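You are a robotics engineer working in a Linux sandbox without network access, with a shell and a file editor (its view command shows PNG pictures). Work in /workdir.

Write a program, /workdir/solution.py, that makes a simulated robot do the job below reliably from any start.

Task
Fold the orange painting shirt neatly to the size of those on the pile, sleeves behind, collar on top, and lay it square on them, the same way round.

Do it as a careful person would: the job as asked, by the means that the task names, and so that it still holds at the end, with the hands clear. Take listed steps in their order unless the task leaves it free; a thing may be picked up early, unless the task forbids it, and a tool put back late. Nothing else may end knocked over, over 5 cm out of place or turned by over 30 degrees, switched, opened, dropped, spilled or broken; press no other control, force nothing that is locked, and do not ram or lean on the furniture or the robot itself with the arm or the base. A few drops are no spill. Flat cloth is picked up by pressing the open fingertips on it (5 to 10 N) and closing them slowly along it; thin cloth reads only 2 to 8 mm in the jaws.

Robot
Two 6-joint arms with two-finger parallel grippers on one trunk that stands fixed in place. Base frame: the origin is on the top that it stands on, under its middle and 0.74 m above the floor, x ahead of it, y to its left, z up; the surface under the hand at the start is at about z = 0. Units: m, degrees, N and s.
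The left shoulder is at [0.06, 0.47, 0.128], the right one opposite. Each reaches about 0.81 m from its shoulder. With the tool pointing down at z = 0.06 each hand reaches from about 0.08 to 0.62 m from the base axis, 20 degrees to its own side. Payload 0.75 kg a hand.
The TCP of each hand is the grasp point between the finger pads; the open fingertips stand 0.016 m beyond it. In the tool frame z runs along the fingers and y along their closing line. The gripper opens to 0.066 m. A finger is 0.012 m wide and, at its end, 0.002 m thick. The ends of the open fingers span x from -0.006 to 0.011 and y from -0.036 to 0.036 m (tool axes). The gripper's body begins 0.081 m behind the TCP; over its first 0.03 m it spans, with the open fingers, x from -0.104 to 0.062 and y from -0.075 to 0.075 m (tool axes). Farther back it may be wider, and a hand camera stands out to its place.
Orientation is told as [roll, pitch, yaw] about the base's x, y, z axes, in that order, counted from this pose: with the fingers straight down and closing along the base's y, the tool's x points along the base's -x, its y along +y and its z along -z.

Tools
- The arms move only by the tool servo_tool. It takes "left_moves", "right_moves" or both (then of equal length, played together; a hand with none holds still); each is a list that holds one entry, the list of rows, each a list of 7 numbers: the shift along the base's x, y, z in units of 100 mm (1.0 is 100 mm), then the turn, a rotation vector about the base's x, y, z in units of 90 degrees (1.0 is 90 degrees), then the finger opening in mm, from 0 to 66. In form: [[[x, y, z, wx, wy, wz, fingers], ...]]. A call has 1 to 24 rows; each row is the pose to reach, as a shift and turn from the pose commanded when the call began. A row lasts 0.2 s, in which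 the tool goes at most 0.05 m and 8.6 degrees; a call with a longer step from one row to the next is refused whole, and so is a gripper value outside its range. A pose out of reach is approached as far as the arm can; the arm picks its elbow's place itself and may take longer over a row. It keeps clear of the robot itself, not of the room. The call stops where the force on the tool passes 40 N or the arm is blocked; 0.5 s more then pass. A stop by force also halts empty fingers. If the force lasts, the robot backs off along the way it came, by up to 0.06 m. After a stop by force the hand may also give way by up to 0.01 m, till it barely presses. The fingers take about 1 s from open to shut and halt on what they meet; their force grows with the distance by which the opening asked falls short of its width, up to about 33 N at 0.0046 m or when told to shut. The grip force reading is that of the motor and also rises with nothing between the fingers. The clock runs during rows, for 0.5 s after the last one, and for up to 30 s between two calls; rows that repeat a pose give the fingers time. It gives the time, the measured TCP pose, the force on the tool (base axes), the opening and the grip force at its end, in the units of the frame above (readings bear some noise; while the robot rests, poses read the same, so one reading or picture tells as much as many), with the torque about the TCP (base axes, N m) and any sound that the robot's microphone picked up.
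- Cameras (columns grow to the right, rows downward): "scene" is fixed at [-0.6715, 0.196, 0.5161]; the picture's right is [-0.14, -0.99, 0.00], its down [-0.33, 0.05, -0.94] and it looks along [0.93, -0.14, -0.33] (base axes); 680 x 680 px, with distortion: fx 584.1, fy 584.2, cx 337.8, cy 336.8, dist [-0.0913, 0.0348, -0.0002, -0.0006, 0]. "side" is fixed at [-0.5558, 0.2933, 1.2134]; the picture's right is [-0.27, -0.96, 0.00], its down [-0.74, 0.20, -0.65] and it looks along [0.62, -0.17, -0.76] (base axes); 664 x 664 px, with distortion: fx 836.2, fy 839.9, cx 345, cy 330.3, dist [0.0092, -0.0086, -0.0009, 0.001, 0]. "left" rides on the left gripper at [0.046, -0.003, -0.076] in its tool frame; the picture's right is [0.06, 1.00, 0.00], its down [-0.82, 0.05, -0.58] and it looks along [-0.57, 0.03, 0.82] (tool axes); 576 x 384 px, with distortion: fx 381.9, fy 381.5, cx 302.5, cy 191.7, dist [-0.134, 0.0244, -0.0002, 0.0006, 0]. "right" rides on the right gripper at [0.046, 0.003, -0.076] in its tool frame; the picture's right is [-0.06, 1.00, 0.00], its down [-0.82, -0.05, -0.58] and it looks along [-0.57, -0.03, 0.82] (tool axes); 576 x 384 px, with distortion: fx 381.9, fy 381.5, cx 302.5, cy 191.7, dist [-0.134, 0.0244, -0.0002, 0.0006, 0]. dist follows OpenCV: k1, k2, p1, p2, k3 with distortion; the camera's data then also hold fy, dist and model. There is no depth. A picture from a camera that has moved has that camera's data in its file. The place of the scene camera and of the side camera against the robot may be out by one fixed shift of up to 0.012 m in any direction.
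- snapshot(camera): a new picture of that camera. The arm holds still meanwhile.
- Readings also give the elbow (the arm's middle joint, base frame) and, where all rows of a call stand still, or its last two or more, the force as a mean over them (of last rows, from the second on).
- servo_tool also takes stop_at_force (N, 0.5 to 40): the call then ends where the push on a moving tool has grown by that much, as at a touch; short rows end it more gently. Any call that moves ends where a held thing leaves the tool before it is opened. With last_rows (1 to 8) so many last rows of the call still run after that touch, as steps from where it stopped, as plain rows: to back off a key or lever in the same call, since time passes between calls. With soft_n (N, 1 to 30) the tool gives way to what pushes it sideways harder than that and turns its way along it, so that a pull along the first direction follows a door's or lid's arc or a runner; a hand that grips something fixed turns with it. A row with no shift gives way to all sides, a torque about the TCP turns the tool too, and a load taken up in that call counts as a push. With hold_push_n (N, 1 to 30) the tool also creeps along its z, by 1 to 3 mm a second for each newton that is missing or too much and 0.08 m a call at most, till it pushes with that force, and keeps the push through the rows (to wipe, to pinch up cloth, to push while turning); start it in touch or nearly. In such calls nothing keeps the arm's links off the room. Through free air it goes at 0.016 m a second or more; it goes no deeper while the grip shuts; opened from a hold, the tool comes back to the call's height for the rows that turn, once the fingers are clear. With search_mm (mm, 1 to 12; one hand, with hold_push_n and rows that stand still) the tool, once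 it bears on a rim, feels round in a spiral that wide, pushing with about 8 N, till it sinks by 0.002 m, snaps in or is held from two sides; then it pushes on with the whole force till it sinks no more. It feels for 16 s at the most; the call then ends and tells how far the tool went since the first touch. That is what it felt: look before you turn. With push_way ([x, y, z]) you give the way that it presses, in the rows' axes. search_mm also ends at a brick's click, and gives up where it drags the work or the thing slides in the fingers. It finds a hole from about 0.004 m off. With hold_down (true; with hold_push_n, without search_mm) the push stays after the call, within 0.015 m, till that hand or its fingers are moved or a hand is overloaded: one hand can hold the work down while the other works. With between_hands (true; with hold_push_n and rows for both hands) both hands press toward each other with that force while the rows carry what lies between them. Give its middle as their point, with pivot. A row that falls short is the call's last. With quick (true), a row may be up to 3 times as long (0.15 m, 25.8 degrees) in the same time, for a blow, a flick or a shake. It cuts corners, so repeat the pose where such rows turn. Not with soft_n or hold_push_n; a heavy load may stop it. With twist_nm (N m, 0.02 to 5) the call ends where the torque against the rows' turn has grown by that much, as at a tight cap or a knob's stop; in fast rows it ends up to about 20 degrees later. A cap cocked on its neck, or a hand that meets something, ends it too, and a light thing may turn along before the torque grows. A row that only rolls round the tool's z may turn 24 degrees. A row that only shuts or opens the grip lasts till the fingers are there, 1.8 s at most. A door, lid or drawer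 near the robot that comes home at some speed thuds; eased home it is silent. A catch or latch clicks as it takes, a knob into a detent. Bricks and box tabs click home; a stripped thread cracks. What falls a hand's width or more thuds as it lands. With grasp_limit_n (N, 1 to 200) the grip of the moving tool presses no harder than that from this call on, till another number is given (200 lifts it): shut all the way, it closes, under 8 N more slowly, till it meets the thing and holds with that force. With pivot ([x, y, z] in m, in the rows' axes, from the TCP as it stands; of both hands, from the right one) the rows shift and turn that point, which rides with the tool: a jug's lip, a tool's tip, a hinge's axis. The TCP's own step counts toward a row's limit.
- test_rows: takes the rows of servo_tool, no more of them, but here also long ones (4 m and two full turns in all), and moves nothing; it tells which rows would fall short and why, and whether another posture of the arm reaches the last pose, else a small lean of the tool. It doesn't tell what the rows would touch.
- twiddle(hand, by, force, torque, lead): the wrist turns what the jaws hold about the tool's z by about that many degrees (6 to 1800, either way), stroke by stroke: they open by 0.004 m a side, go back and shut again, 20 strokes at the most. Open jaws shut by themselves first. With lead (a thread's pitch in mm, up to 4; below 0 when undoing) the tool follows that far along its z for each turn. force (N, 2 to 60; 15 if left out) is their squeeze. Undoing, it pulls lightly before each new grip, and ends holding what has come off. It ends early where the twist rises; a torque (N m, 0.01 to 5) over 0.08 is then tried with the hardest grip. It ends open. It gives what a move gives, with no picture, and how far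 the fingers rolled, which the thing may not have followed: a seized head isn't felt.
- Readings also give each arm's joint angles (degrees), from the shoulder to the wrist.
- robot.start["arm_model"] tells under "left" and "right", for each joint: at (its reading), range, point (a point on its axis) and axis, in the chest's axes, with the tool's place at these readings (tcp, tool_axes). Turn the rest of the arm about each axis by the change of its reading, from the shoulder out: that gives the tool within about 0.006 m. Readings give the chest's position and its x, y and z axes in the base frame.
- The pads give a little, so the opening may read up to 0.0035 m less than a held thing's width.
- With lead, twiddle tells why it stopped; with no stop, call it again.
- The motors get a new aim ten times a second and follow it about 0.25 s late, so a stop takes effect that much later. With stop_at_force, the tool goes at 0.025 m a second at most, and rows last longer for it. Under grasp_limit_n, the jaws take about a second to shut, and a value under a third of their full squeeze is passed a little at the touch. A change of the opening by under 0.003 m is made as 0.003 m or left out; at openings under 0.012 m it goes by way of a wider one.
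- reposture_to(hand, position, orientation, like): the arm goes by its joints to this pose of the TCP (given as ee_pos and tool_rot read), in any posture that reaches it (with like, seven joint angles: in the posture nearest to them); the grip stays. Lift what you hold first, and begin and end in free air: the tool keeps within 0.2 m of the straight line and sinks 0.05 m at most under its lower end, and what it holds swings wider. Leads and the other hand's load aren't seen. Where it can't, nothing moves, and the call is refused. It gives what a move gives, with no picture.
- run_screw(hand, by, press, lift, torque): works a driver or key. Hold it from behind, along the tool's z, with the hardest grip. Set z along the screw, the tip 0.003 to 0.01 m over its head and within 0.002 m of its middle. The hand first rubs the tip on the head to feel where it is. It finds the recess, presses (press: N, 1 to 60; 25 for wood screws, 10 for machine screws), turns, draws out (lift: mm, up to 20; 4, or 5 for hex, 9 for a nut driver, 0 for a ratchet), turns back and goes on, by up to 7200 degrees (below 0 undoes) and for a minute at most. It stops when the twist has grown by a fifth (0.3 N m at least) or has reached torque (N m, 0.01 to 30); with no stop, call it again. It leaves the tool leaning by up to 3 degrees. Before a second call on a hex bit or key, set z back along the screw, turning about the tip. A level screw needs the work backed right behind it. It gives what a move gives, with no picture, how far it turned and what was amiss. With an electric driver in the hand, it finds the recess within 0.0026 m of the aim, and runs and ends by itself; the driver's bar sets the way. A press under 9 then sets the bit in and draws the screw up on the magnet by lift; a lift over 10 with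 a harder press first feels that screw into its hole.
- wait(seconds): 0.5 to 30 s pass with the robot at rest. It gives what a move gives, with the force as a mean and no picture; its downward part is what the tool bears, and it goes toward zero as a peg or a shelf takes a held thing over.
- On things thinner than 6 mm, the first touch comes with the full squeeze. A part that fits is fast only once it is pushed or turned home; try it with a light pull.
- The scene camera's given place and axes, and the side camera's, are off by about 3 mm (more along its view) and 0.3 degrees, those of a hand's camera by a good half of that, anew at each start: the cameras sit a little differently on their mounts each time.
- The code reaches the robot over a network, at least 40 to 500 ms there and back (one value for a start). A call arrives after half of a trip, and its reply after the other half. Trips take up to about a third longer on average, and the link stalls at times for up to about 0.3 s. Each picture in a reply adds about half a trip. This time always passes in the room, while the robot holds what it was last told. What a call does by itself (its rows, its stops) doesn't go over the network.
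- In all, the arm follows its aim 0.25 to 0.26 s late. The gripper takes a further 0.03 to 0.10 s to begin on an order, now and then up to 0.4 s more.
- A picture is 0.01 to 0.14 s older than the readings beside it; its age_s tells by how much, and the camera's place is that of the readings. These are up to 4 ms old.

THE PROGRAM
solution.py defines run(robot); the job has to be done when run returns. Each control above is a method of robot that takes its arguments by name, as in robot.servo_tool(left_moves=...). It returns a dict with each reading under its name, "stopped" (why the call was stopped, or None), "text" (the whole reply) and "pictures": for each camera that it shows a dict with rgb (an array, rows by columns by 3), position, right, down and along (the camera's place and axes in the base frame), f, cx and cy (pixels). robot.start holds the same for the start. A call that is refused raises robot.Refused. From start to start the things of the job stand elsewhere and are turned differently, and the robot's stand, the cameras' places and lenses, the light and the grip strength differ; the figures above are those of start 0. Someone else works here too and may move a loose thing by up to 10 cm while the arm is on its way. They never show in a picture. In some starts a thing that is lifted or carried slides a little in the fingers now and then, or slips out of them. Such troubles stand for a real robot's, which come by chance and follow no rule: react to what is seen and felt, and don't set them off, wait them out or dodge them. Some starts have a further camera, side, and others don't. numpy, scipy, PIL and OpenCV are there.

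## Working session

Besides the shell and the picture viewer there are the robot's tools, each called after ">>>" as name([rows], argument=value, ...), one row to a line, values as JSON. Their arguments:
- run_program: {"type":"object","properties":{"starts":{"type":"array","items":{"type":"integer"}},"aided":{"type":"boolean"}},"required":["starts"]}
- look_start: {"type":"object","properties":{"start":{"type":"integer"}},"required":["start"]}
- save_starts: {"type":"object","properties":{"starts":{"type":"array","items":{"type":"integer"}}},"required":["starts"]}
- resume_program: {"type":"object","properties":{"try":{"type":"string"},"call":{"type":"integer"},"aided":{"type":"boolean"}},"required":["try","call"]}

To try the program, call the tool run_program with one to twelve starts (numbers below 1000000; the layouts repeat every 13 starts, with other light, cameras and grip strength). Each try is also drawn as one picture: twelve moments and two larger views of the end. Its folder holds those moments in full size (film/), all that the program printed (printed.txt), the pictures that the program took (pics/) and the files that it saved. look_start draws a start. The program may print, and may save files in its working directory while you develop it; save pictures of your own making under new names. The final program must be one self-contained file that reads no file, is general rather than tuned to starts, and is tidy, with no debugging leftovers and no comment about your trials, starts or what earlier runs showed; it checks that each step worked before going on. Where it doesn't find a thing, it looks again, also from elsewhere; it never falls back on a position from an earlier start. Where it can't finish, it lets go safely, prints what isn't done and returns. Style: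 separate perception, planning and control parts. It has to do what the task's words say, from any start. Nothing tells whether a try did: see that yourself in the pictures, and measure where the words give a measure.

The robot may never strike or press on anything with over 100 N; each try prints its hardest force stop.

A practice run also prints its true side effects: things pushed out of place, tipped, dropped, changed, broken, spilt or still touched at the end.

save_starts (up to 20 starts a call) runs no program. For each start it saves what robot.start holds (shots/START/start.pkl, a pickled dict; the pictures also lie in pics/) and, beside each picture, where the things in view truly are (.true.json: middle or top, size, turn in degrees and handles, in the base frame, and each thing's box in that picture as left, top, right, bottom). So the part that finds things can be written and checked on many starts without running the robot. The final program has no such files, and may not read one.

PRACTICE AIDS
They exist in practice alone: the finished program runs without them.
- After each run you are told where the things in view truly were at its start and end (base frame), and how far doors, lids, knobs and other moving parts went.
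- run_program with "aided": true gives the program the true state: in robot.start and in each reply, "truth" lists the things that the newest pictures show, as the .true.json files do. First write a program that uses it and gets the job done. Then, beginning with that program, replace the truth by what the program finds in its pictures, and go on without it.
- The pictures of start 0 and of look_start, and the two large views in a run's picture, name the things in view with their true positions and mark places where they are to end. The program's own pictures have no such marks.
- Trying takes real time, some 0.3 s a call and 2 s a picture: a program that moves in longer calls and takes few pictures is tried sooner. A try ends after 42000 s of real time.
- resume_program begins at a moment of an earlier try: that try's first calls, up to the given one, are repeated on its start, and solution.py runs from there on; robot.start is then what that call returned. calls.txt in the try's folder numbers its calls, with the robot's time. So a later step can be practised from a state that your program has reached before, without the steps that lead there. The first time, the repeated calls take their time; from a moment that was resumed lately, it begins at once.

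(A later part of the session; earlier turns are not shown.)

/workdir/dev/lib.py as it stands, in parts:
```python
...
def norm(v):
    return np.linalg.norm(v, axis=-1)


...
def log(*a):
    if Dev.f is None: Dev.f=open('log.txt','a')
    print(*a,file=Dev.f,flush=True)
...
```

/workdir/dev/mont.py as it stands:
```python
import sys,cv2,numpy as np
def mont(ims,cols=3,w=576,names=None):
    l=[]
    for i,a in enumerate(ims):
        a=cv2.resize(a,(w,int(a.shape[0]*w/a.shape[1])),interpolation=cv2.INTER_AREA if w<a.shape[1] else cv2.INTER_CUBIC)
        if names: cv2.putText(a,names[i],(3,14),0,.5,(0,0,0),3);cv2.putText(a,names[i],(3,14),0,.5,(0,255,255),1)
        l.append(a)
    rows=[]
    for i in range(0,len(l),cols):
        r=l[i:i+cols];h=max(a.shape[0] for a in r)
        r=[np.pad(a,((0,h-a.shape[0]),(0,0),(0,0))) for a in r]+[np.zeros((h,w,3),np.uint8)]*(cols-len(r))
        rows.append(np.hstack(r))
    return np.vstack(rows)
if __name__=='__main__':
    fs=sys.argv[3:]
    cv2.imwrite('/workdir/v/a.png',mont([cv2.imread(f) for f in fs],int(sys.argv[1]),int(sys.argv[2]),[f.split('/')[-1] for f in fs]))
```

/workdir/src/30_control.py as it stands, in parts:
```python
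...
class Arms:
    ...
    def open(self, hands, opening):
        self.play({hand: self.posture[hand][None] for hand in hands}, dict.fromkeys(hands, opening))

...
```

```bash
cd /workdir/dev; cat pk.sh; cat > t50.py <<'E'
from ld import *
import re
for run in map(int,sys.argv[1:]):
  for d in sorted(glob.glob(f'/workdir/runs/{run:03d}_start*')):
    k=int(d.split('start')[1]); L=open(d+'/log.txt').read().split('\n'); prev={}; moves=[]; out=[]; first={}
    for l in L:
        m=re.match(r'MOVE (\w+)',l)
        if m: moves.append(m.group(1)[:7])
        if l.startswith('PRESS'): moves.append('smooth')
        if l.startswith('LETGO'): moves.append('LG')
        m=re.match(r'#(\d+) view (\w+)',l)
        if not m: continue
        T=pickle.load(open(f'{d}/d/v{int(m.group(1)):03d}_{m.group(2)}.pkl','rb'))['truth'] or []
        Ps=[x for x in T if 'folded' in x['name'] and x['centre'][2]>.02]
        if not Ps: continue
        P=Ps[0]; s=np.r_[np.array(P['centre'][:2])*1e3,P['yaw']]
        first.setdefault('t',s)
        if 't' in prev and (norm(s[:2]-prev['t'][:2])>2.5 or abs(s[2]-prev['t'][2])>1.5): out.append(f"#{m.group(1)} {'+'.join(moves)} {(s-prev['t']).round().astype(int).tolist()}")
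        prev['t']=s; moves=[]
    if out: print(run,k,k%13,'total',(prev['t']-first['t']).round(),' | '.join(out))
E
./py t50.py 25 26 27 28
```

```text
#!/bin/bash
cd /workdir; cat runs/$1_start*/log.txt | grep -E '^(LETGO|STACKED)' | cut -c1-80 | sed 's/STACKED.*/STACKED/' | sort | uniq -c
for d in runs/$1_start*; do echo -n "${d#*start}: "; grep -E '^(PACKET|STACKED|LETGO|MOVE)' $d/log.txt | sed -E 's/^PACKET (.)[a-z]* (.)[a-z]* .* L 0.([0-9]+) W 0.([0-9]+) bulge 0.0([0-9]+) .* skew (-?)0.0([0-9]+) stray 0.0([0-9]+).*/[\1\2 L\3 W\4 b\5 s\6\7 y\8]/; s/^MOVE spr.*/P/; s/^MOVE side.*/F/;s/^MOVE clear.*/X/; s/^MOVE (.).*/\1/; s/^STACKED.*/OK|/; s/^LETGO.*again//; s/^LETGO.*(.{8})$/x(\1)|/' | tr -d '\n'; echo; doneTraceback (most recent call last):
  File "/workdir/dev/t50.py", line 5, in <module>
    k=int(d.split('start')[1]); L=open(d+'/log.txt').read().split('\n'); prev={}; moves=[]; out=[]; first={}
                                  ~~~~^^^^^^^^^^^^^^
FileNotFoundError: [Errno 2] No such file or directory: '/workdir/runs/025_start0/log.txt'
```

```bash
cd /workdir/dev; ./py t50.py 23 26 27 28
```

```text
23 83 5 total [-28. -11. -13.] #184  [-29, -5, -13] | #619  [0, -4, 0]
23 85 7 total [ 1. -2. -3.] #449 towing [1, -2, -3]
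26 102 11 total [18. 15.  7.] #190 carryin+carryin+carryin [9, 5, 5] | #546 carryin [10, 11, 2]
26 94 3 total [-1.  5.  1.] #544  [-1, 5, 1]
27 101 10 total [-10.  18.  -4.] #440 carryin [0, 4, 1] | #448  [-10, 13, -5]
27 104 0 total [ -1. -17. -12.] #452 towing [-1, -17, -11]
27 200 5 total [-2.  4.  1.] #324  [-2, 4, 1]
27 201 6 total [-1.  4. -1.] #214  [-1, 4, -1]
27 206 11 total [3. 8. 8.] #401 towing [3, 8, 8]
27 210 2 total [ 3.  3. -1.] #365 spreadi [3, 3, -1]
27 98 7 total [  2. -25.  -1.] #162  [2, -23, -1]
27 99 8 total [  5. -20.   0.] #177  [6, -21, 1]
28 205 10 total [ 0.  5. -3.] #278 stretch [1, 0, -2]
28 208 0 total [ -8. -29. -21.] #283 towing [-8, -29, -21]
28 209 1 total [-1.  6. -1.] #420 smooth [-1, 6, -1]
28 212 4 total [  8. -32.   8.] #215 towing [8, -32, 8]
28 219 11 total [-1. -4.  1.] #252 carryin [-1, -4, 1]
```

```bash
cd /workdir; show(){ awk -v a=$2 -v b=$3 '/^#/{n=substr($1,2)+0} n>=a&&n<=b' runs/$1/log.txt | grep -v ' view ' | cut -c1-210; }; grep BENCH runs/028_start208/log.txt | cut -c1-150; show 028_start208 273 283; grep BENCH runs/028_start212/log.txt | cut -c1-150; show 028_start212 205 215;  grep BENCH runs/027_start104/log.txt | cut -c1-150; show 027_start104 443 452
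```

```text
BENCH -0.052 0.642 (np.float64(-0.252), np.float64(0.642)) left [ 0.2395 -0.155 ] 6.973238038944115 0.036113472333966806 0.04699999999999992 0.192 {'l
LIE side misfit 5.1 lack 25 [ 0.2734 -0.0003] 98 strain [-0.024  0.    -0.01 ] folds 2 print 0
halfwidths [array([0.087, 0.095]), array([0.094, 0.093])]
#274 t=631.1 r=6803 l n=9q tip [0.207 0.4   0.343] err [-2.2  0.9  3. ] q [ 25 -42 100   0 105 131] F [0.6, -0.8, 2.5] w 65.6 0.2  
#274 t=631.1 r=6803 r n=9q tip [ 0.265 -0.136  0.454] err [-0.5 -2.1 -5.3] q [  73    7   37  -30  110 -147] F [-0.7, -3.2, -5.5] w 65.9 0.1  
STRIP [ 0.271 -0.007] 97.6 L 0.433 W 0.187 bulge 0.003 tips [ 0.434  0.05   0.432 -0.05 ] widths [0.148 0.19  0.181]
MOVE towing 0.86 16 from [[0.303, 0.045, 0.0], [0.208, 0.004, 0.0]] to [[0.338, -0.217, 0.062], [0.243, -0.258, 0.062]]
#276 t=637.7 r=6809 l n=22q tip [ 0.21  -0.009  0.075] err [-2.2  1.3  3.1] q [ 82  34  68 -21  82 -87] F [-1.5, 4.2, -0.9] w 38.7 0.0  
#276 t=637.7 r=6809 r n=22q tip [0.305 0.032 0.075] err [1.3 1.5 2.9] q [ 64  56  25   0 104  56] F [-3.5, -5.5, -0.7] w 39.0 0.0  
#279 t=640.9 r=6817 r n=2 tip [0.305 0.032 0.004] err [-0.7  1.8  5.6] q [63 58 35  2 94 55] F [1.3, 1.3, 2.6] w 39.0 0.0  
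#279 t=640.9 r=6817 l n=2 tip [ 0.21  -0.009  0.004] err [ 1.  -0.5  3.5] q [ 80  39  74 -19  72 -85] F [0.0, -1.4, 1.8] w 38.7 0.1  
#280 t=644.5 PINCH r [0.305  0.0457 0.0048] aim [0.3031 0.0451 0.004 ] F [-2.9, -7.1, 6.9] w 4.5 7.2 
#280 t=644.5 PINCH l [0.2102 0.0006 0.0043] aim [0.2077 0.004  0.004 ] F [0.9, -6.3, 8.3] w 5.8 2.3 
#281 t=649.7 r=6990 r n=21 tip [ 0.341 -0.236  0.137] err [-0.9  0.2 -5.5] q [37 14 87  4 95 29] F [0.2, 0.6, -2.0] w 22.1 0.0  
#281 t=649.7 r=6990 l n=21 tip [ 0.245 -0.277  0.137] err [ 2.1  0.6 -5. ] q [ 84  61  32 -59  36 -49] F [0.2, -8.9, -1.2] w 21.8 0.1  
held True
#282 t=655.0 r=6997 l n=20q tip [0.264 0.026 0.464] err [ 1.  -1.  -2.9] q [ 54   8  43  25  83 136] F [2.7, -4.2, 2.7] w 65.9 0.0  
#282 t=655.0 r=6997 r n=20q tip [ 0.204 -0.402  0.341] err [-1.1  2.6 -0.3] q [ 25 -42 100   0 105  29] F [1.3, 0.5, 1.7] w 65.9 0.0  
BENCH -0.053000000000000005 0.64 (np.float64(-0.253), np.float64(0.64)) left [ 0.2769 -0.2416] -27.31692256783081 0.036457189107018256 0.0499999999999
LIE side misfit 2.8 lack 14 [ 0.2596 -0.0586] 93 strain [-0.021  0.     0.002] folds 2 print 0
halfwidths [array([0.092, 0.093]), array([0.089, 0.088])]
#206 t=426.5 r=4559 l n=8q tip [0.208 0.402 0.342] err [-0.5  0.6  2.7] q [  25  -42  100    0  105 -151] F [1.1, -0.2, 1.2] w 65.9 0.0  
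#206 t=426.5 r=4559 r n=8q tip [ 0.335 -0.286  0.455] err [-0.6 -2.8 -0.9] q [  55   -1   47  -39  117 -131] F [-1.8, -3.3, -4.7] w 65.9 0.1  
STRIP [ 0.262 -0.059] 93.3 L 0.431 W 0.183 bulge 0.005 tips [ 0.435  0.05   0.426 -0.05 ] widths [0.176 0.186 0.175]
MOVE towing 0.06 15 from [[0.323, -0.035, 0.0], [0.195, -0.043, 0.0]] to [[0.336, -0.256, 0.062], [0.208, -0.265, 0.062]]
#208 t=431.9 r=4564 l n=20q tip [ 0.196 -0.056  0.075] err [-0.6  1.4  7.8] q [ 80  40  56 -12  83 -95] F [-0.5, 4.7, -1.0] w 38.9 0.1  
#208 t=431.9 r=4564 r n=20q tip [ 0.324 -0.048  0.075] err [-0.1 -0.3  2. ] q [54 37 61  9 89 50] F [-0.8, 0.2, 1.5] w 39.1 0.0  
#211 t=434.4 r=4568 r n=2 tip [ 0.324 -0.048  0.004] err [0.6 0.7 3.1] q [54 41 68  9 79 48] F [0.7, -0.3, 1.6] w 39.1 0.0  
#211 t=434.4 r=4568 l n=2 tip [ 0.196 -0.056  0.004] err [-0.2  0.5  4. ] q [ 80  43  64 -12  72 -93] F [0.8, -0.8, 1.7] w 38.9 0.0  
#212 t=437.3 PINCH r [ 0.3255 -0.0353  0.0031] aim [ 0.323  -0.0347  0.004 ] F [-2.5, -4.9, 9.1] w 4.1 6.0 
#212 t=437.3 PINCH l [ 0.1948 -0.0461  0.0046] aim [ 0.1952 -0.043   0.004 ] F [1.0, -6.8, 8.7] w 4.8 5.7 
#213 t=441.9 r=4664 r n=19 tip [ 0.337 -0.276  0.137] err [ 0.1 -1.3 -6.2] q [31  5 99  5 87 27] F [0.0, 0.3, -1.4] w 22.3 0.0  
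#213 t=441.9 r=4664 l n=19 tip [ 0.209 -0.285  0.137] err [-3.8  2.  -4.6] q [ 82  54  42 -34  23 -70] F [0.8, -9.2, -2.2] w 21.7 0.1  
held True
#214 t=444.4 r=4666 l n=8q tip [0.282 0.107 0.464] err [-1.4  2.   1.1] q [  75   -3   58  -33   85 -132] F [0.4, -4.3, 3.2] w 65.5 0.1  
#214 t=444.4 r=4666 r n=8q tip [ 0.204 -0.402  0.341] err [ 2.7  0.2 -2.3] q [ 25 -42 100   0 105  27] F [0.1, 0.6, 1.5] w 65.9 0.0  
TOWED [ 0.254 -0.152] 99.4 L 0.292 W 0.181 bulge 0.015 tips [ 0.296  0.048  0.288 -0.052] widths [0.183 0.18  0.175]
blocked right Stroke [11 12] [0.247 0.322 0.193]
noplan half_fold the right hand cannot follow the path
MOVE half_fold 0.09 27 from [[0.146, 0.098, 0.0], [0.281, 0.113, 0.0]] to [[0.166, -0.026, 0.02], [0.299, 0.003, 0.02]]
BENCH -0.051000000000000004 0.644 (np.float64(-0.251), np.float64(0.644)) left [ 0.2407 -0.1545] 7.184960986251363 0.0359427428466677 0.04699999999999
#443 t=1004.9 r=8194 l n=9q tip [0.208 0.402 0.342] err [-0.6  0.2  2.7] q [  25  -42  100    0  105 -151] F [1.5, 0.0, 1.7] w 65.8 0.0  
#443 t=1004.9 r=8194 r n=9q tip [ 0.266 -0.134  0.455] err [-1.5 -2.3 -0. ] q [  73    8   36  -29  111 -147] F [-1.8, -3.7, -5.5] w 66.1 0.0  
STRIP [ 0.282 -0.006] 100.7 L 0.435 W 0.185 bulge 0.003 tips [ 0.437  0.038  0.433 -0.06 ] widths [0.168 0.187 0.182]
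MOVE towing 0.14 17 from [[0.339, 0.025, 0.0], [0.22, 0.007, 0.0]] to [[0.386, -0.226, 0.062], [0.268, -0.245, 0.062]]
#445 t=1010.5 r=8263 l n=19q tip [ 0.223 -0.006  0.075] err [-1.1 -0.7  3.2] q [ 77  31  73 -14  76 -89] F [-1.0, 4.0, 0.4] w 38.9 0.0  
#445 t=1010.5 r=8263 r n=19q tip [0.341 0.012 0.075] err [ 0.6 -0.6  2.6] q [ 57  56  26   6 104  48] F [-3.7, -6.6, -0.3] w 38.9 0.1  
#448 t=1013.6 r=8294 r n=2 tip [0.341 0.012 0.004] err [0.5 1.2 6.3] q [57 56 40  6 90 46] F [0.4, 1.8, 0.7] w 38.9 0.0  
#448 t=1013.6 r=8294 l n=2 tip [ 0.223 -0.006  0.004] err [-0.8 -0.4  3.5] q [ 77  35  79 -14  66 -86] F [-0.3, -0.6, 2.0] w 38.9 0.0  
#449 t=1016.8 PINCH r [0.3418 0.0247 0.0039] aim [0.3388 0.0251 0.004 ] F [-4.0, -7.6, 8.8] w 2.9 9.5 
#449 t=1016.8 PINCH l [0.2211 0.003  0.0039] aim [0.2202 0.0068 0.004 ] F [1.4, -6.5, 7.6] w 2.6 6.7 
#450 t=1022.0 r=8418 r n=21 tip [ 0.39  -0.246  0.137] err [ 0.9 -0.4 -7. ] q [31 18 81  5 93 20] F [-0.7, 0.1, -2.9] w 21.7 0.0  
#450 t=1022.0 r=8418 l n=21 tip [ 0.271 -0.264  0.137] err [-2.4 -1.1 -1.3] q [ 78  53  43 -37  24 -66] F [0.3, -7.4, -1.1] w 22.3 0.1  
held True
#451 t=1024.4 r=8420 l n=7q tip [0.225 0.06  0.464] err [-0.8 -1.5 -2.4] q [  87    6   46  -42   94 -156] F [-0.2, -1.1, 0.0] w 66.1 0.1  
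#451 t=1024.4 r=8420 r n=7q tip [ 0.204 -0.402  0.341] err [ 0.3 -0.3 -0.4] q [ 25 -42 100   0 105  20] F [0.8, 0.4, 2.4] w 66.1 0.1  
TOWED [ 0.333 -0.214] 102.9 L 0.387 W 0.187 bulge 0.043 tips [ 0.39   0.042  0.384 -0.058] widths [0.02  0.18  0.184]
blocked right Stroke [10 11] [0.286 0.328 0.197]
noplan half_fold the right hand cannot follow the path
MOVE half_fold 0.09 25 from [[0.195, 0.12, 0.0], [0.328, 0.148, 0.0]] to [[0.225, -0.011, 0.02], [0.357, 0.021, 0.02]]
```

```bash
cd /workdir; cat src/20_reach.py
```

```text
# ======================================================================================
# Planning: postures and paths of the arms
# ======================================================================================

PARKED = np.radians([25, -42, 100, 0, 105, 0])
YAWS = np.radians(np.arange(-180, 180, 10))
LEANS = np.radians(np.arange(-110, 111, 5))
TIP = np.array([0.002, 0.0, FINGERTIP])
EASY_SPAN = 0.58


class Room:
    """What the arms must keep clear of: the mast, their own bases, the table, the walls and the pile.

    The caution widens the berth round the robot's own parts after a move has fallen short.
    """

    def __init__(self, wall_behind=-0.2, wall_ahead=0.56, pile=None):
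        self.wall_ahead, self.wall_behind, self.pile, self.caution = wall_ahead, wall_behind, pile, 0.0

    def floor(self, xy):
        """How high the fingertips have to stay so as not to push the pile."""
        return (self.pile.height + 0.012) * np.clip((0.035 - self.pile.distance(xy)) / 0.02, 0, 1)

    def gap(self, hand, q, opening=0.066):
        def beside(axis, radius, top):
            return np.hypot(np.maximum(norm(balls[..., :2] - axis) - radius, 0), np.maximum(z - top, 0))

        balls, foot = arm_balls(hand, q, opening), SHOULDER[hand][:2]
        x, y, z = np.moveaxis(balls, -1, 0)
        pole = np.hypot(x + 0.3 * np.clip(z - 0.08, 0, 0.5) - 0.07 * (z > 0.58), y)
        robot = np.min([pole - np.interp(z - BALL_RADII, [0.52, 0.6], [0.04, 0.07]), beside(0, MAST_FOOT, 0.08),
                        beside(foot, ARM_FOOT + 0.012, 0.1), beside(foot, 0.07, 0.19)], 0) - self.caution
        table = np.where(np.arange(len(BALL_RADII)) < 2, 1, z - 0.015)
        walls = np.minimum(self.wall_ahead - x, x - self.wall_behind) - 0.005
        return (np.minimum(robot, np.minimum(table, walls)) - BALL_RADII).min(-1)


def camera_postures(view, places, along, room):
    """Postures that put the hand's camera at such places, looking along such ways; with its places and axes."""
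    right = unit(np.cross(along, [1.0, 0, 0]))
    spins = turn(2, np.radians(np.arange(0, 360, 20)))
    cameras = (np.stack([right, np.cross(along, right), along], -1)[:, None] @ spins).reshape(-1, 3, 3)
    places = np.repeat(places, len(spins), 0)
    axes = cameras @ view.mount[1].T
    q, possible = joints_for(view.hand, places - axes @ view.mount[0], axes)
    possible &= (np.abs(q[:, 3]) < np.radians(60)) & (q[:, 4] > np.radians(25)) & (q[:, 2] > np.radians(33))
    possible[possible] = room.gap(view.hand, q[possible]) > 0.025
    return q[possible], places[possible], cameras[possible]


def calibration_postures(view, flower, room, seed):
    """Postures on the hand's own side that look at the print from all round, in the order of the wrist's roll."""
    side = SIDE[view.hand]
    places = lattice([0.1, -0.1, 0.22], [0.45, 0.45, 0.57], 0.05).reshape(-1, 3) * [1, side, 1]
    q, places, _ = camera_postures(view, places, unit(flower - places), room)
    own_side = (side * arm_balls(view.hand, q)[..., 1] - BALL_RADII).min(-1) > 0.03
    easy = (q[:, 0] > np.radians(-40)) & (q[:, 0] < np.radians(100)) & (q[:, 2] < np.radians(145))
    steepness = np.where(own_side & easy, unit(places - flower)[:, 2], 0)
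    q = q[steepness > min(0.55, 0.8 * steepness.max())]
    scaled = q * [2, 2, 1.5, 1.5, 1.5, 0.7]
    chosen = [np.random.default_rng(seed).integers(len(q))]
    while len(chosen) < 8:
        chosen.append(np.argmax(norm(scaled[:, None] - scaled[chosen]).min(1)))
    return sorted(q[chosen], key=lambda posture: posture[5])


class Lookouts:
    """The postures from which a hand's camera looks down on the table while the other arm is parked."""

    def __init__(self, view, room):
        self.view, self.clear = copy.copy(view), clear_of_fingers(view)
        spots = lattice([0.04, -0.07], [0.46, 0.42], 0.07).reshape(-1, 2) * [1, SIDE[view.hand]]
        places = np.vstack([at_height(spots, height) for height in (0.44, 0.56)])
        ways = unit(at_height(np.vstack([[0, 0], 0.35 * heading(np.arange(6) * np.pi / 3)]), -1))
        q, places, axes = camera_postures(
            view, np.repeat(places, len(ways), 0), np.tile(ways, (len(places), 1)), room)
        pair = {view.hand: q, OTHER[view.hand]: PARKED}
        free = gap_between_arms(pair["left"], pair["right"]) > 0.08
        self.q, self.view.position, self.view.axes = q[free], places[free, None], axes[free]

    def best(self, points, now, used):
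        """The posture that sees most of the points most steeply and is unlike those used, with its worth."""
        columns, rows = np.moveaxis(self.view.project(points).astype(int), -1, 0)
        seen = self.clear[rows.clip(0, self.clear.shape[0] - 1), columns.clip(0, self.clear.shape[1] - 1)] > 0
        steepness = unit(self.view.position - points)[..., 2]
        worth = (seen * np.where(steepness > 0.81, steepness, 0.3 * steepness)).mean(1)
        worth -= 0.01 * np.abs(self.q - now).max(1)
        for posture in used:
            worth -= np.abs(self.q - posture).max(1) < 0.3
        return worth.max(), self.q[np.argmax(worth)]


def joint_ramp(start, end):
    """Rows, by hand, that go straight in the joints at the pace of free moves."""
    count = 1
    for hand in HANDS:
        tcp, axes = tool_pose(hand, np.linspace(start[hand], end[hand], 13))
        count = max(count, 12 * norm(np.diff(tcp, axis=0)).max() / 0.085,
                    12 * norm(turn_between(axes[:-1], axes[1:])).max() / np.radians(21))
    return {hand: np.linspace(start[hand], end[hand], int(np.ceil(count)) + 1)[1:] for hand in HANDS}


def free_route(start, goal, room, fixed=()):
    """Rows from one pair of postures to another that keep clear of everything; fixed hands stay put."""
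    def margins(postures):
        gaps = [gap_between_arms(postures["left"], postures["right"]) - 0.04]
        for hand, q in postures.items():
            gaps += [room.gap(hand, q) - 0.015, arm_balls(hand, q)[..., 2] - BALL_RADII - 0.09]
        return np.array([np.min(gap) for gap in gaps])

    def drawn_back(hand, share, amount, swinging):
        q = start[hand] + share * (goal[hand] - start[hand])
        swing = swinging * (np.minimum(q[0], PARKED[0]) - q[0])
        return q if hand in fixed else q + amount * np.r_[swing, (PARKED - q)[1:5], 0]

    def detours():
        yield []
        for shares in ([(0.5, 0.5)], [(1, 0)], [(0, 1)], [(0.15, 0.15), (0.85, 0.85)], [(0, 0), (1, 1)]):
            for amounts in sorted(itertools.product((0, 0.3, 0.6, 1), repeat=2), key=sum):
                for swinging in (0.5, 0):
                    yield [{hand: drawn_back(hand, share[i], amounts[i], swinging) for i, hand in enumerate(HANDS)}
                           for share in shares]

    start, goal = ({hand: postures[hand] for hand in HANDS} for postures in (start, goal))
    allowed = np.minimum(np.minimum(margins(start), margins(goal)) - 0.004, 0)
    best, least = None, 0.012
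    for detour in detours():
        legs = list(zip([start] + detour, detour + [goal]))
        way = {hand: np.concatenate([np.linspace(a[hand], b[hand], 40) for a, b in legs]) for hand in HANDS}
        lack = (allowed - margins(way)).max()
        if lack < least:
            best, least = legs, lack
        if lack <= 0:
            break
    if best is None:
        raise Trouble("no free way for the arms")
    ramps = [joint_ramp(*leg) for leg in best]
    return {hand: np.concatenate([ramp[hand] for ramp in ramps]) for hand in HANDS}


class Stroke:
    """A path of one hand's fingertips, from rows of x, y, z, the tool's yaw and how firmly that is to be kept.

    The slants (plane vectors, radians) tell which way the tool tilts from straight down. Up to the row of a pinch
    the hand stands off the path along its closing line; after it, the tool swings outward as far as the reach asks.
    """

    def __init__(self, hand, rows, openings, pinch=-np.inf, slants=(0, 0), standoff=(0, 0)):
        self.points, self.yaw, self.firmness, self.pinch = rows[:, :3], rows[:, 3], rows[:, 4], pinch
        self.openings = np.broadcast_to(openings, len(rows)) / 1000
        self.standoffs = (np.arange(len(rows)) <= pinch)[:, None] * at_height(standoff, 0)
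        reach, tool = self.points - SHOULDER[hand], TOOL_LENGTH + FINGERTIP
        outward = unit(reach[:, :2])
        kink = np.arccos(np.clip((norm(reach) ** 2 + tool ** 2 - EASY_SPAN ** 2) / (2 * tool * norm(reach)), -1, 0.9))
        swing = np.clip(np.arccos(-unit(reach)[:, 2]) - kink - (outward * slants).sum(-1), 0, 1.3)
        swing *= np.clip((np.arange(len(rows)) - pinch) / 4, 0, 1)
        self.tilts = Rotation.from_rotvec(at_height(-across(slants + swing[:, None] * outward), 0)).as_matrix()

    def pose(self, index, twist, lean):
        axes = self.tilts[index] @ tool_axes(self.yaw[index] + twist, lean)
        closing = unit(axes[..., 1] * [1, 1, 0])
        tips = self.points[index] + closing * (closing * self.standoffs[index]).sum(-1, keepdims=True)
        return tcp_at(tips, axes), axes


def tcp_at(tips, axes):
    """Where the TCP is when the lower edge of the fingertips is at these points."""
    return tips - axes @ TIP + 0.007 * np.abs(axes[..., 2:, 0]) * UP


def posture_costs(hand, stroke, room, other):
    """For each point of a stroke and each way to hold the tool: how awkward that is (inf if impossible).

    other is the other arm's track of joint angles, or its stroke if that is yet to be planned, or None.
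    """
    tcp, axes = stroke.pose(np.arange(len(stroke.points))[:, None, None], YAWS[:, None], LEANS)
    q, possible = joints_for(hand, tcp, axes)
    if stroke.pinch >= 0:
        pressed = tcp[stroke.pinch] - stroke.standoffs[0] - 0.008 * UP
        possible[stroke.pinch] &= joints_for(hand, pressed, axes[stroke.pinch])[1]
    cost = (8 * stroke.firmness[:, None] * wrap(YAWS, np.pi) ** 2)[..., None] + 0.5 * LEANS ** 2
    possible &= cost < 12
    index = np.nonzero(possible)[0]
    gap, crowding = room.gap(hand, q[possible], stroke.openings[index]), 0
    if isinstance(other, Stroke):
        way = (other.points - stroke.points)[index, None]
        beyond = ((arm_balls(hand, q[possible]) - stroke.points[index, None] - way / 2) * unit(way)).sum(-1)
        crowding = 40 * np.clip((beyond + BALL_RADII).max(-1) + 0.01, 0, 1)
    elif other is not None:
        pair = {hand: q[possible], OTHER[hand]: other[index]}
        gap = np.minimum(gap, gap_between_arms(pair["left"], pair["right"]) - 0.015 - room.caution)
    slack = np.minimum(q[possible] - JOINT_MIN, JOINT_MAX - q[possible]).min(-1)
    extra = np.full(cost.shape, np.inf)
    tight = crowding + 60 * np.clip(0.02 - gap, 0, 1) + 6 * np.clip(0.12 - slack, 0, 1) + 0.02 * q[possible, 5] ** 2
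    extra[possible] = np.where(gap > 0, tight, np.inf)
    return cost + extra, q


def plan_stroke(hand, stroke, room, other=None, start_q=None):
    """Joint angles along a stroke, with the tool turned and leaned as little as the reach allows, and the cost."""
    costs, q = posture_costs(hand, stroke, room, other)
    total = costs[0]
    if start_q is not None:
        apart = np.where(np.isfinite(total), np.abs(q[0] - start_q).max(-1), np.inf)
        total = np.where(apart <= apart.min(), total, np.inf)
    moves = list(itertools.product(range(-1, 2), range(-3, 4)))
    origins = []
    for cost, before, after in zip(costs[1:], q[..., 3::2], q[1:, ..., 3::2]):
        padded = np.pad(np.dstack([total, before]), ((0, 0), (3, 3), (0, 0)), constant_values=np.inf)
        options = np.array([np.roll(padded, move, (0, 1))[:, 3:-3] for move in moves])
        rolls = np.abs(options[..., 1:] - after).max(-1)
        options = np.where(rolls < 0.8, options[..., 0] + (np.square(moves) @ [0.12, 0.08])[:, None, None], np.inf)
        origins.append(options.argmin(0))
        total = options.min(0) + cost
    if not np.isfinite(total.min()):
        raise Trouble(f"the {hand} hand cannot follow the path")
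    states = [np.array(np.unravel_index(total.argmin(), total.shape))]
    for origin in origins[::-1]:
        states.append(states[-1] - moves[origin[states[-1][0] % len(YAWS), states[-1][1]]])
    states = np.array(states[::-1])
    coarse = q[np.arange(len(states)), states[:, 0] % len(YAWS), states[:, 1]]
    eased = ndimage.gaussian_filter1d(states.astype(float), 1.0, axis=0, mode="nearest")
    offsets = [YAWS[0], LEANS[0]] + eased * [YAWS[1] - YAWS[0], LEANS[1] - LEANS[0]]
    fine, possible = joints_for(hand, *stroke.pose(np.arange(len(states)), *offsets.T))
    possible &= np.abs(fine - coarse).max(-1) < 0.5
    return np.where(possible[:, None], fine, coarse), total.min() / len(states)


def plan_strokes(strokes, room, now=None):
    """Joint angles for strokes of equal length that are played together, and the cost.

    now holds the postures of hands that go on from where they are, or that stay there.
    """
    now = now or {}
    count = len(next(iter(strokes.values())).points)
    tracks = {hand: np.tile(q, (count, 1)) for hand, q in now.items() if hand not in strokes}
    farthest_first = sorted(strokes, key=lambda hand: -norm(strokes[hand].points - SHOULDER[hand]).max())
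    total = 0
    for hand in farthest_first:
        other = tracks.get(OTHER[hand], strokes.get(OTHER[hand]))
        tracks[hand], cost = plan_stroke(hand, strokes[hand], room, other, now.get(hand))
        total += cost
    return {hand: tracks[hand] for hand in strokes}, total


def waypoint(points, yaw, firmness):
    """The rows of all hands' strokes at one moment."""
    return np.column_stack([points, *np.broadcast_arrays(yaw, firmness, points[:, 0])[:2]])


def trace(waypoints):
    """Rows (moment by hand by column) that lead through the waypoints, all hands in step."""
    rows = [np.array(waypoints[:1])]
    for a, b in zip(waypoints, waypoints[1:]):
        count = max(norm((b - a)[:, :3]).max() / 0.041, np.abs(b - a)[:, 3].max() / np.radians(14), 1)
        rows.append(np.linspace(a, b, int(np.ceil(count)) + 1)[1:])
    return np.concatenate(rows)
```

```bash
cd /workdir; sed -n 95,205p src/00_geometry.py; cat src/12_bench.py
```

```text
        return self.to_local(xy)[..., 0]

    def mirror(self, xy):
        return xy - 2 * self.beyond(xy)[..., None] * self.ahead


def turn(axis, angle):
    """Rotation matrices about a coordinate axis (0, 1 or 2)."""
    angle = np.asarray(angle, float)
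    i, j = (axis + 1) % 3, (axis + 2) % 3
    matrix = np.zeros(angle.shape + (3, 3))
    matrix[..., axis, axis] = 1
    matrix[..., i, i] = matrix[..., j, j] = np.cos(angle)
    matrix[..., j, i] = np.sin(angle)
    matrix[..., i, j] = -np.sin(angle)
    return matrix


def turn_between(start, end):
    return Rotation.from_matrix(end @ np.swapaxes(start, -1, -2)).as_rotvec()


def arm_chain(hand, q):
    """Elbow, TCP and tool axes at the joint angles q."""
    sense = -SIDE[hand]
    swing = turn(2, sense * q[..., 0])
    elbow = SHOULDER[hand] + UPPER_ARM * (swing @ turn(1, q[..., 1] + ELBOW_CRANK))[..., 2]
    forearm = swing @ turn(1, q[..., 1] + q[..., 2])
    axes = forearm @ turn(2, sense * q[..., 3]) @ turn(1, q[..., 4]) @ turn(2, sense * q[..., 5])
    return elbow, elbow + FOREARM * forearm[..., 2] + TOOL_LENGTH * axes[..., 2], axes


def tool_pose(hand, q):
    return arm_chain(hand, q)[1:]


def joints_for(hand, tcp, axes):
    """Joint angles for tool poses, and whether the arm can take them."""
    sense = -SIDE[hand]
    wrist = tcp - TOOL_LENGTH * axes[..., 2] - SHOULDER[hand]
    span = np.maximum(norm(wrist), 1e-3)
    bend = np.arccos(np.clip((span ** 2 - UPPER_ARM ** 2 - FOREARM ** 2) / (2 * UPPER_ARM * FOREARM), -1, 1))
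    rise = np.arccos(np.clip((span ** 2 + UPPER_ARM ** 2 - FOREARM ** 2) / (2 * UPPER_ARM * span), -1, 1))
    upper = np.arctan2(norm(wrist[..., :2]), wrist[..., 2]) - rise
    swing = bearing(wrist)
    rest = np.swapaxes(turn(2, swing) @ turn(1, upper + bend), -1, -2) @ axes
    q = np.stack([sense * swing, upper - ELBOW_CRANK, bend + ELBOW_CRANK,
                  sense * np.arctan2(rest[..., 1, 2], rest[..., 0, 2]),
                  np.arccos(np.clip(rest[..., 2, 2], -1, 1)),
                  sense * np.arctan2(rest[..., 2, 1], -rest[..., 2, 0])], -1)
    return q, np.all((q > JOINT_MIN) & (q < JOINT_MAX), -1)


def tool_axes(yaw, lean):
    """Fingers that close level, across the heading yaw, and point down, tilted toward it by lean."""
    return turn(2, yaw) @ turn(1, np.pi - np.asarray(lean))


def arm_balls(hand, q, opening=0.0):
    """Centres of the balls that cover the gripper and the forearm."""
    elbow, tcp, axes = arm_chain(hand, q)
    gripper = tcp[..., None, :] + GRIPPER_BALLS[:, :3] @ np.swapaxes(axes, -1, -2)
    gripper[..., :2, :] += np.multiply.outer(opening, [[0.5], [-0.5]]) * axes[..., None, :, 1]
    wrist = gripper[..., -1:, :]
    forearm = wrist + (elbow[..., None, :] - wrist) * np.array([0.22, 0.45, 0.7, 1.0])[:, None]
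    return np.concatenate([gripper, forearm], -2)


def gap_between_arms(left_q, right_q):
    left, right = arm_balls("left", left_q), arm_balls("right", right_q)
    gaps = norm(left[..., :, None, :] - right[..., None, :, :]) - OPEN_HAND_RADII[:, None] - OPEN_HAND_RADII
    return gaps.min((-1, -2))


class View:
    """A picture from the camera on a hand whose joints read so, with the camera's place and lens."""

    def __init__(self, picture, hand, joints):
        self.rgb = np.ascontiguousarray(picture["rgb"], np.uint8)
        self.position = np.asarray(picture["position"], float)
        self.axes = np.column_stack([picture["right"], picture["down"], picture["along"]])
        self.focal = np.array([picture["f"], picture.get("fy", picture["f"])])
        self.centre = np.array([picture["cx"], picture["cy"]])
        self.distortion = np.asarray(picture.get("dist", np.zeros(5)), float)
        tcp, axes = tool_pose(hand, joints)
        self.hand, self.joints = hand, joints
        self.mount = axes.T @ (self.position - tcp), axes.T @ self.axes

    def correct(self, errors):
        """Move the camera to where it is with these errors of six joints and of its mount's turn."""
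        tcp, axes = tool_pose(self.hand, self.joints + errors[:6])
        self.position = tcp + axes @ self.mount[0]
        self.axes = axes @ cv2.Rodrigues(errors[6:9].copy())[0] @ self.mount[1]

    def project(self, points):
        local = (points - self.position) @ self.axes
        depth = np.maximum(local[..., 2], 1e-3)
        x, y = local[..., 0] / depth, local[..., 1] / depth
        k1, k2, p1, p2, k3 = self.distortion
        r2 = x * x + y * y
        gain = 1 + r2 * (k1 + r2 * (k2 + r2 * k3))
        bent = np.stack([x * gain + 2 * p1 * x * y + p2 * (r2 + 2 * x * x),
                         y * gain + 2 * p2 * x * y + p1 * (r2 + 2 * y * y)], -1)
        return np.where((r2 < 1.6)[..., None], bent * self.focal + self.centre, -1e4)

    def sample(self, points, image=None):
        """The picture (or an image of its size) at a grid of points; black where they are out of view."""
        pixels = self.project(points).astype(np.float32)
        return cv2.remap(self.rgb if image is None else image, pixels, None, cv2.INTER_LINEAR)


# ======================================================================================
# Perception: the pile and the table
# ======================================================================================

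USUAL_PILE_HEIGHT = 0.036
FLOWER_TO_COLLAR = 0.18
# The rounded rear end and sides of a shirt on the pile reach this much farther than they are seen to from above.
ROUND_END, ROUND_SIDES = 0.013, 0.004
TABLE_HALF_WIDTH = 0.55


def find_chest(view, height, near=None):
    """The frame of a folded shirt's top (from its flower toward its collar), or None."""
    flower = find_flower(view, height, near)
    if flower is None:
        return None
    angles = np.radians(np.arange(0, 360, 2.5))
    rings = at_height(flower + np.arange(0.028, 0.042, 0.001)[:, None, None] * heading(angles), height)
    if view.sample(rings, clear_of_fingers(view)).min() < 255:
        return None
    petal = np.angle(-(view.sample(rings)[..., 1] * np.exp(8j * angles)).sum()) / 8
    frames = [Frame(flower, wrap(petal + i * np.pi / 4)) for i in range(8)]
    shoulders = lattice([0.075, -0.065], [0.14, 0.065], 0.005)
    shares = [is_orange(view.sample(at_height(frame.to_table(shoulders), height))).mean() for frame in frames]
    return frames[np.argmax(shares)] if max(shares) > 0.85 else None


def measure_top(view, chest, height):
    """How far a folded shirt reaches behind its flower and how wide it is; None unless it is seen whole."""
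    local = lattice([-0.12, -0.15], [0.22, 0.15], CELL)
    points = at_height(chest.to_table(local), height)
    cloth = blobs(is_orange(view.sample(points)), 1)[0]
    clear = view.sample(points, clear_of_fingers(view)) == 255
    if not ndimage.binary_erosion(clear, iterations=2)[cloth].all():
        return None
    band = cloth[np.abs(local[:, 0, 0] - 0.1) < 0.03]
    width = 2 * CELL * min(np.median(half.sum(1)) for half in np.array_split(band, 2, axis=1))
    return ROUND_END - np.percentile(local[cloth][:, 0], 0.3), ROUND_SIDES + width


class Pile:
    """The folded shirts. Their frame lies at the top one's flower and heads toward its collar."""

    def __init__(self, frame, height, tail, width):
        self.frame, self.height, self.tail, self.width = frame, height, tail, width
        self.length = tail + FLOWER_TO_COLLAR

    def corners(self, margin=0.0):
        half = self.width / 2 + margin
        return self.frame.to_table(box([-self.tail - margin, -half], [FLOWER_TO_COLLAR + margin, half]))

    def distance(self, xy):
        middle = [(FLOWER_TO_COLLAR - self.tail) / 2, 0]
        excess = np.abs(self.frame.to_local(xy) - middle) - [self.length / 2, self.width / 2]
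        return norm(np.maximum(excess, 0)) + np.minimum(excess.max(-1), 0)

    def shadow(self, view, height):
        """The cells of the plane at that height which the pile covers or hides from the camera."""
        corners, camera = self.corners(0.014), view.position
        cast = camera[:2] + (corners - camera[:2]) * (camera[2] - height) / (camera[2] - self.height)
        return polygon_mask(hull(np.vstack([corners, cast])))


def find_pile(views, height, near=None):
    """The pile, placed by the view that looks most steeply down on it, or None."""
    found = []
    for view in views:
        chest = find_chest(view, height, near)
        size = chest and measure_top(view, chest, height)
        if size and 0.02 < size[0] < 0.1 and 0.14 < size[1] < 0.25:
            found.append((unit(view.position - at_height(chest.origin, height))[2], chest, size))
    if not found:
        return None
    _, chest, _ = max(found, key=lambda entry: entry[0])
    return Pile(chest, height, *np.percentile([size for _, _, size in found], 25, axis=0))


def find_table_ends(views):
    """The x of the table's back and front ends, each with whether a wall may stand there."""
    steps, counts, falls = (np.zeros(MAP_SHAPE[0]) for _ in range(3))
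    points, rows = at_height(MAP_XY, 0), MAP_XY[:, 0, 0]
    for view in views:
        rgb = view.sample(points)
        usable = (view.sample(points, clear_of_fingers(view)) == 255) & ~is_orange(rgb)
        usable &= (unit(view.position - points)[..., 2] > 0.5) & (np.abs(MAP_XY[..., 1]) < 0.4)
        usable = morph(usable, cv2.MORPH_ERODE, 10)
        shade = cv2.blur(np.log(rgb.mean(-1) + 8), (9, 1))
        steps += (usable & (np.ptp([np.roll(shade, i, 0) for i in range(-3, 4)], axis=0) > 0.1)).sum(1)
        falls += (usable & (np.abs(np.roll(shade, 8, 0) - np.roll(shade, -8, 0)) > 0.5)).sum(1)
        counts += usable.sum(1)
    steps, falls = steps / (counts + 10), falls / (counts + 10)
    ends = []
    for outward in (np.nonzero(rows < -0.02)[0][::-1], np.nonzero(rows > 0.3)[0]):
        edge = outward[steps[outward] > 0.6]
        if len(edge):
            edge = edge[np.abs(edge - edge[0]) <= 8]
            ends.append((rows[edge].mean(), falls[edge].mean() < 0.5))
        else:
            ends.append((rows[[outward[0], *outward[counts[outward] > 30]][-1]], True))
    return ends


class Bench:
    """The table with the pile. The folder is the hand on the free half, the stacker the one beside the pile."""

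    def __init__(self, pile, ends):
        self.pile = pile
        (self.back, wall_behind), (self.front, wall_ahead) = ends
        self.walls = self.back - (0 if wall_behind else 0.2), self.front + (0 if wall_ahead else 0.25)
        self.folder = "left" if pile.corners().mean(0)[1] < 0 else "right"
        self.stacker = OTHER[self.folder]
        self.side = SIDE[self.folder]

    def on_table(self, xy):
        """How far points lie inside the table's rim."""
        x, y = np.moveaxis(xy, -1, 0)
        return np.minimum(np.minimum(x - self.back, self.front - x), TABLE_HALF_WIDTH - np.abs(y))

    def clearance(self, xy):
        """How far points are from what stands on the table or beside it."""
        return np.min([norm(xy) - MAST_FOOT, self.pile.distance(xy) - 0.012,
                       xy[..., 0] - self.walls[0], self.walls[1] - xy[..., 0],
                       *[norm(xy - SHOULDER[hand][:2]) - ARM_FOOT for hand in HANDS]], 0)
```

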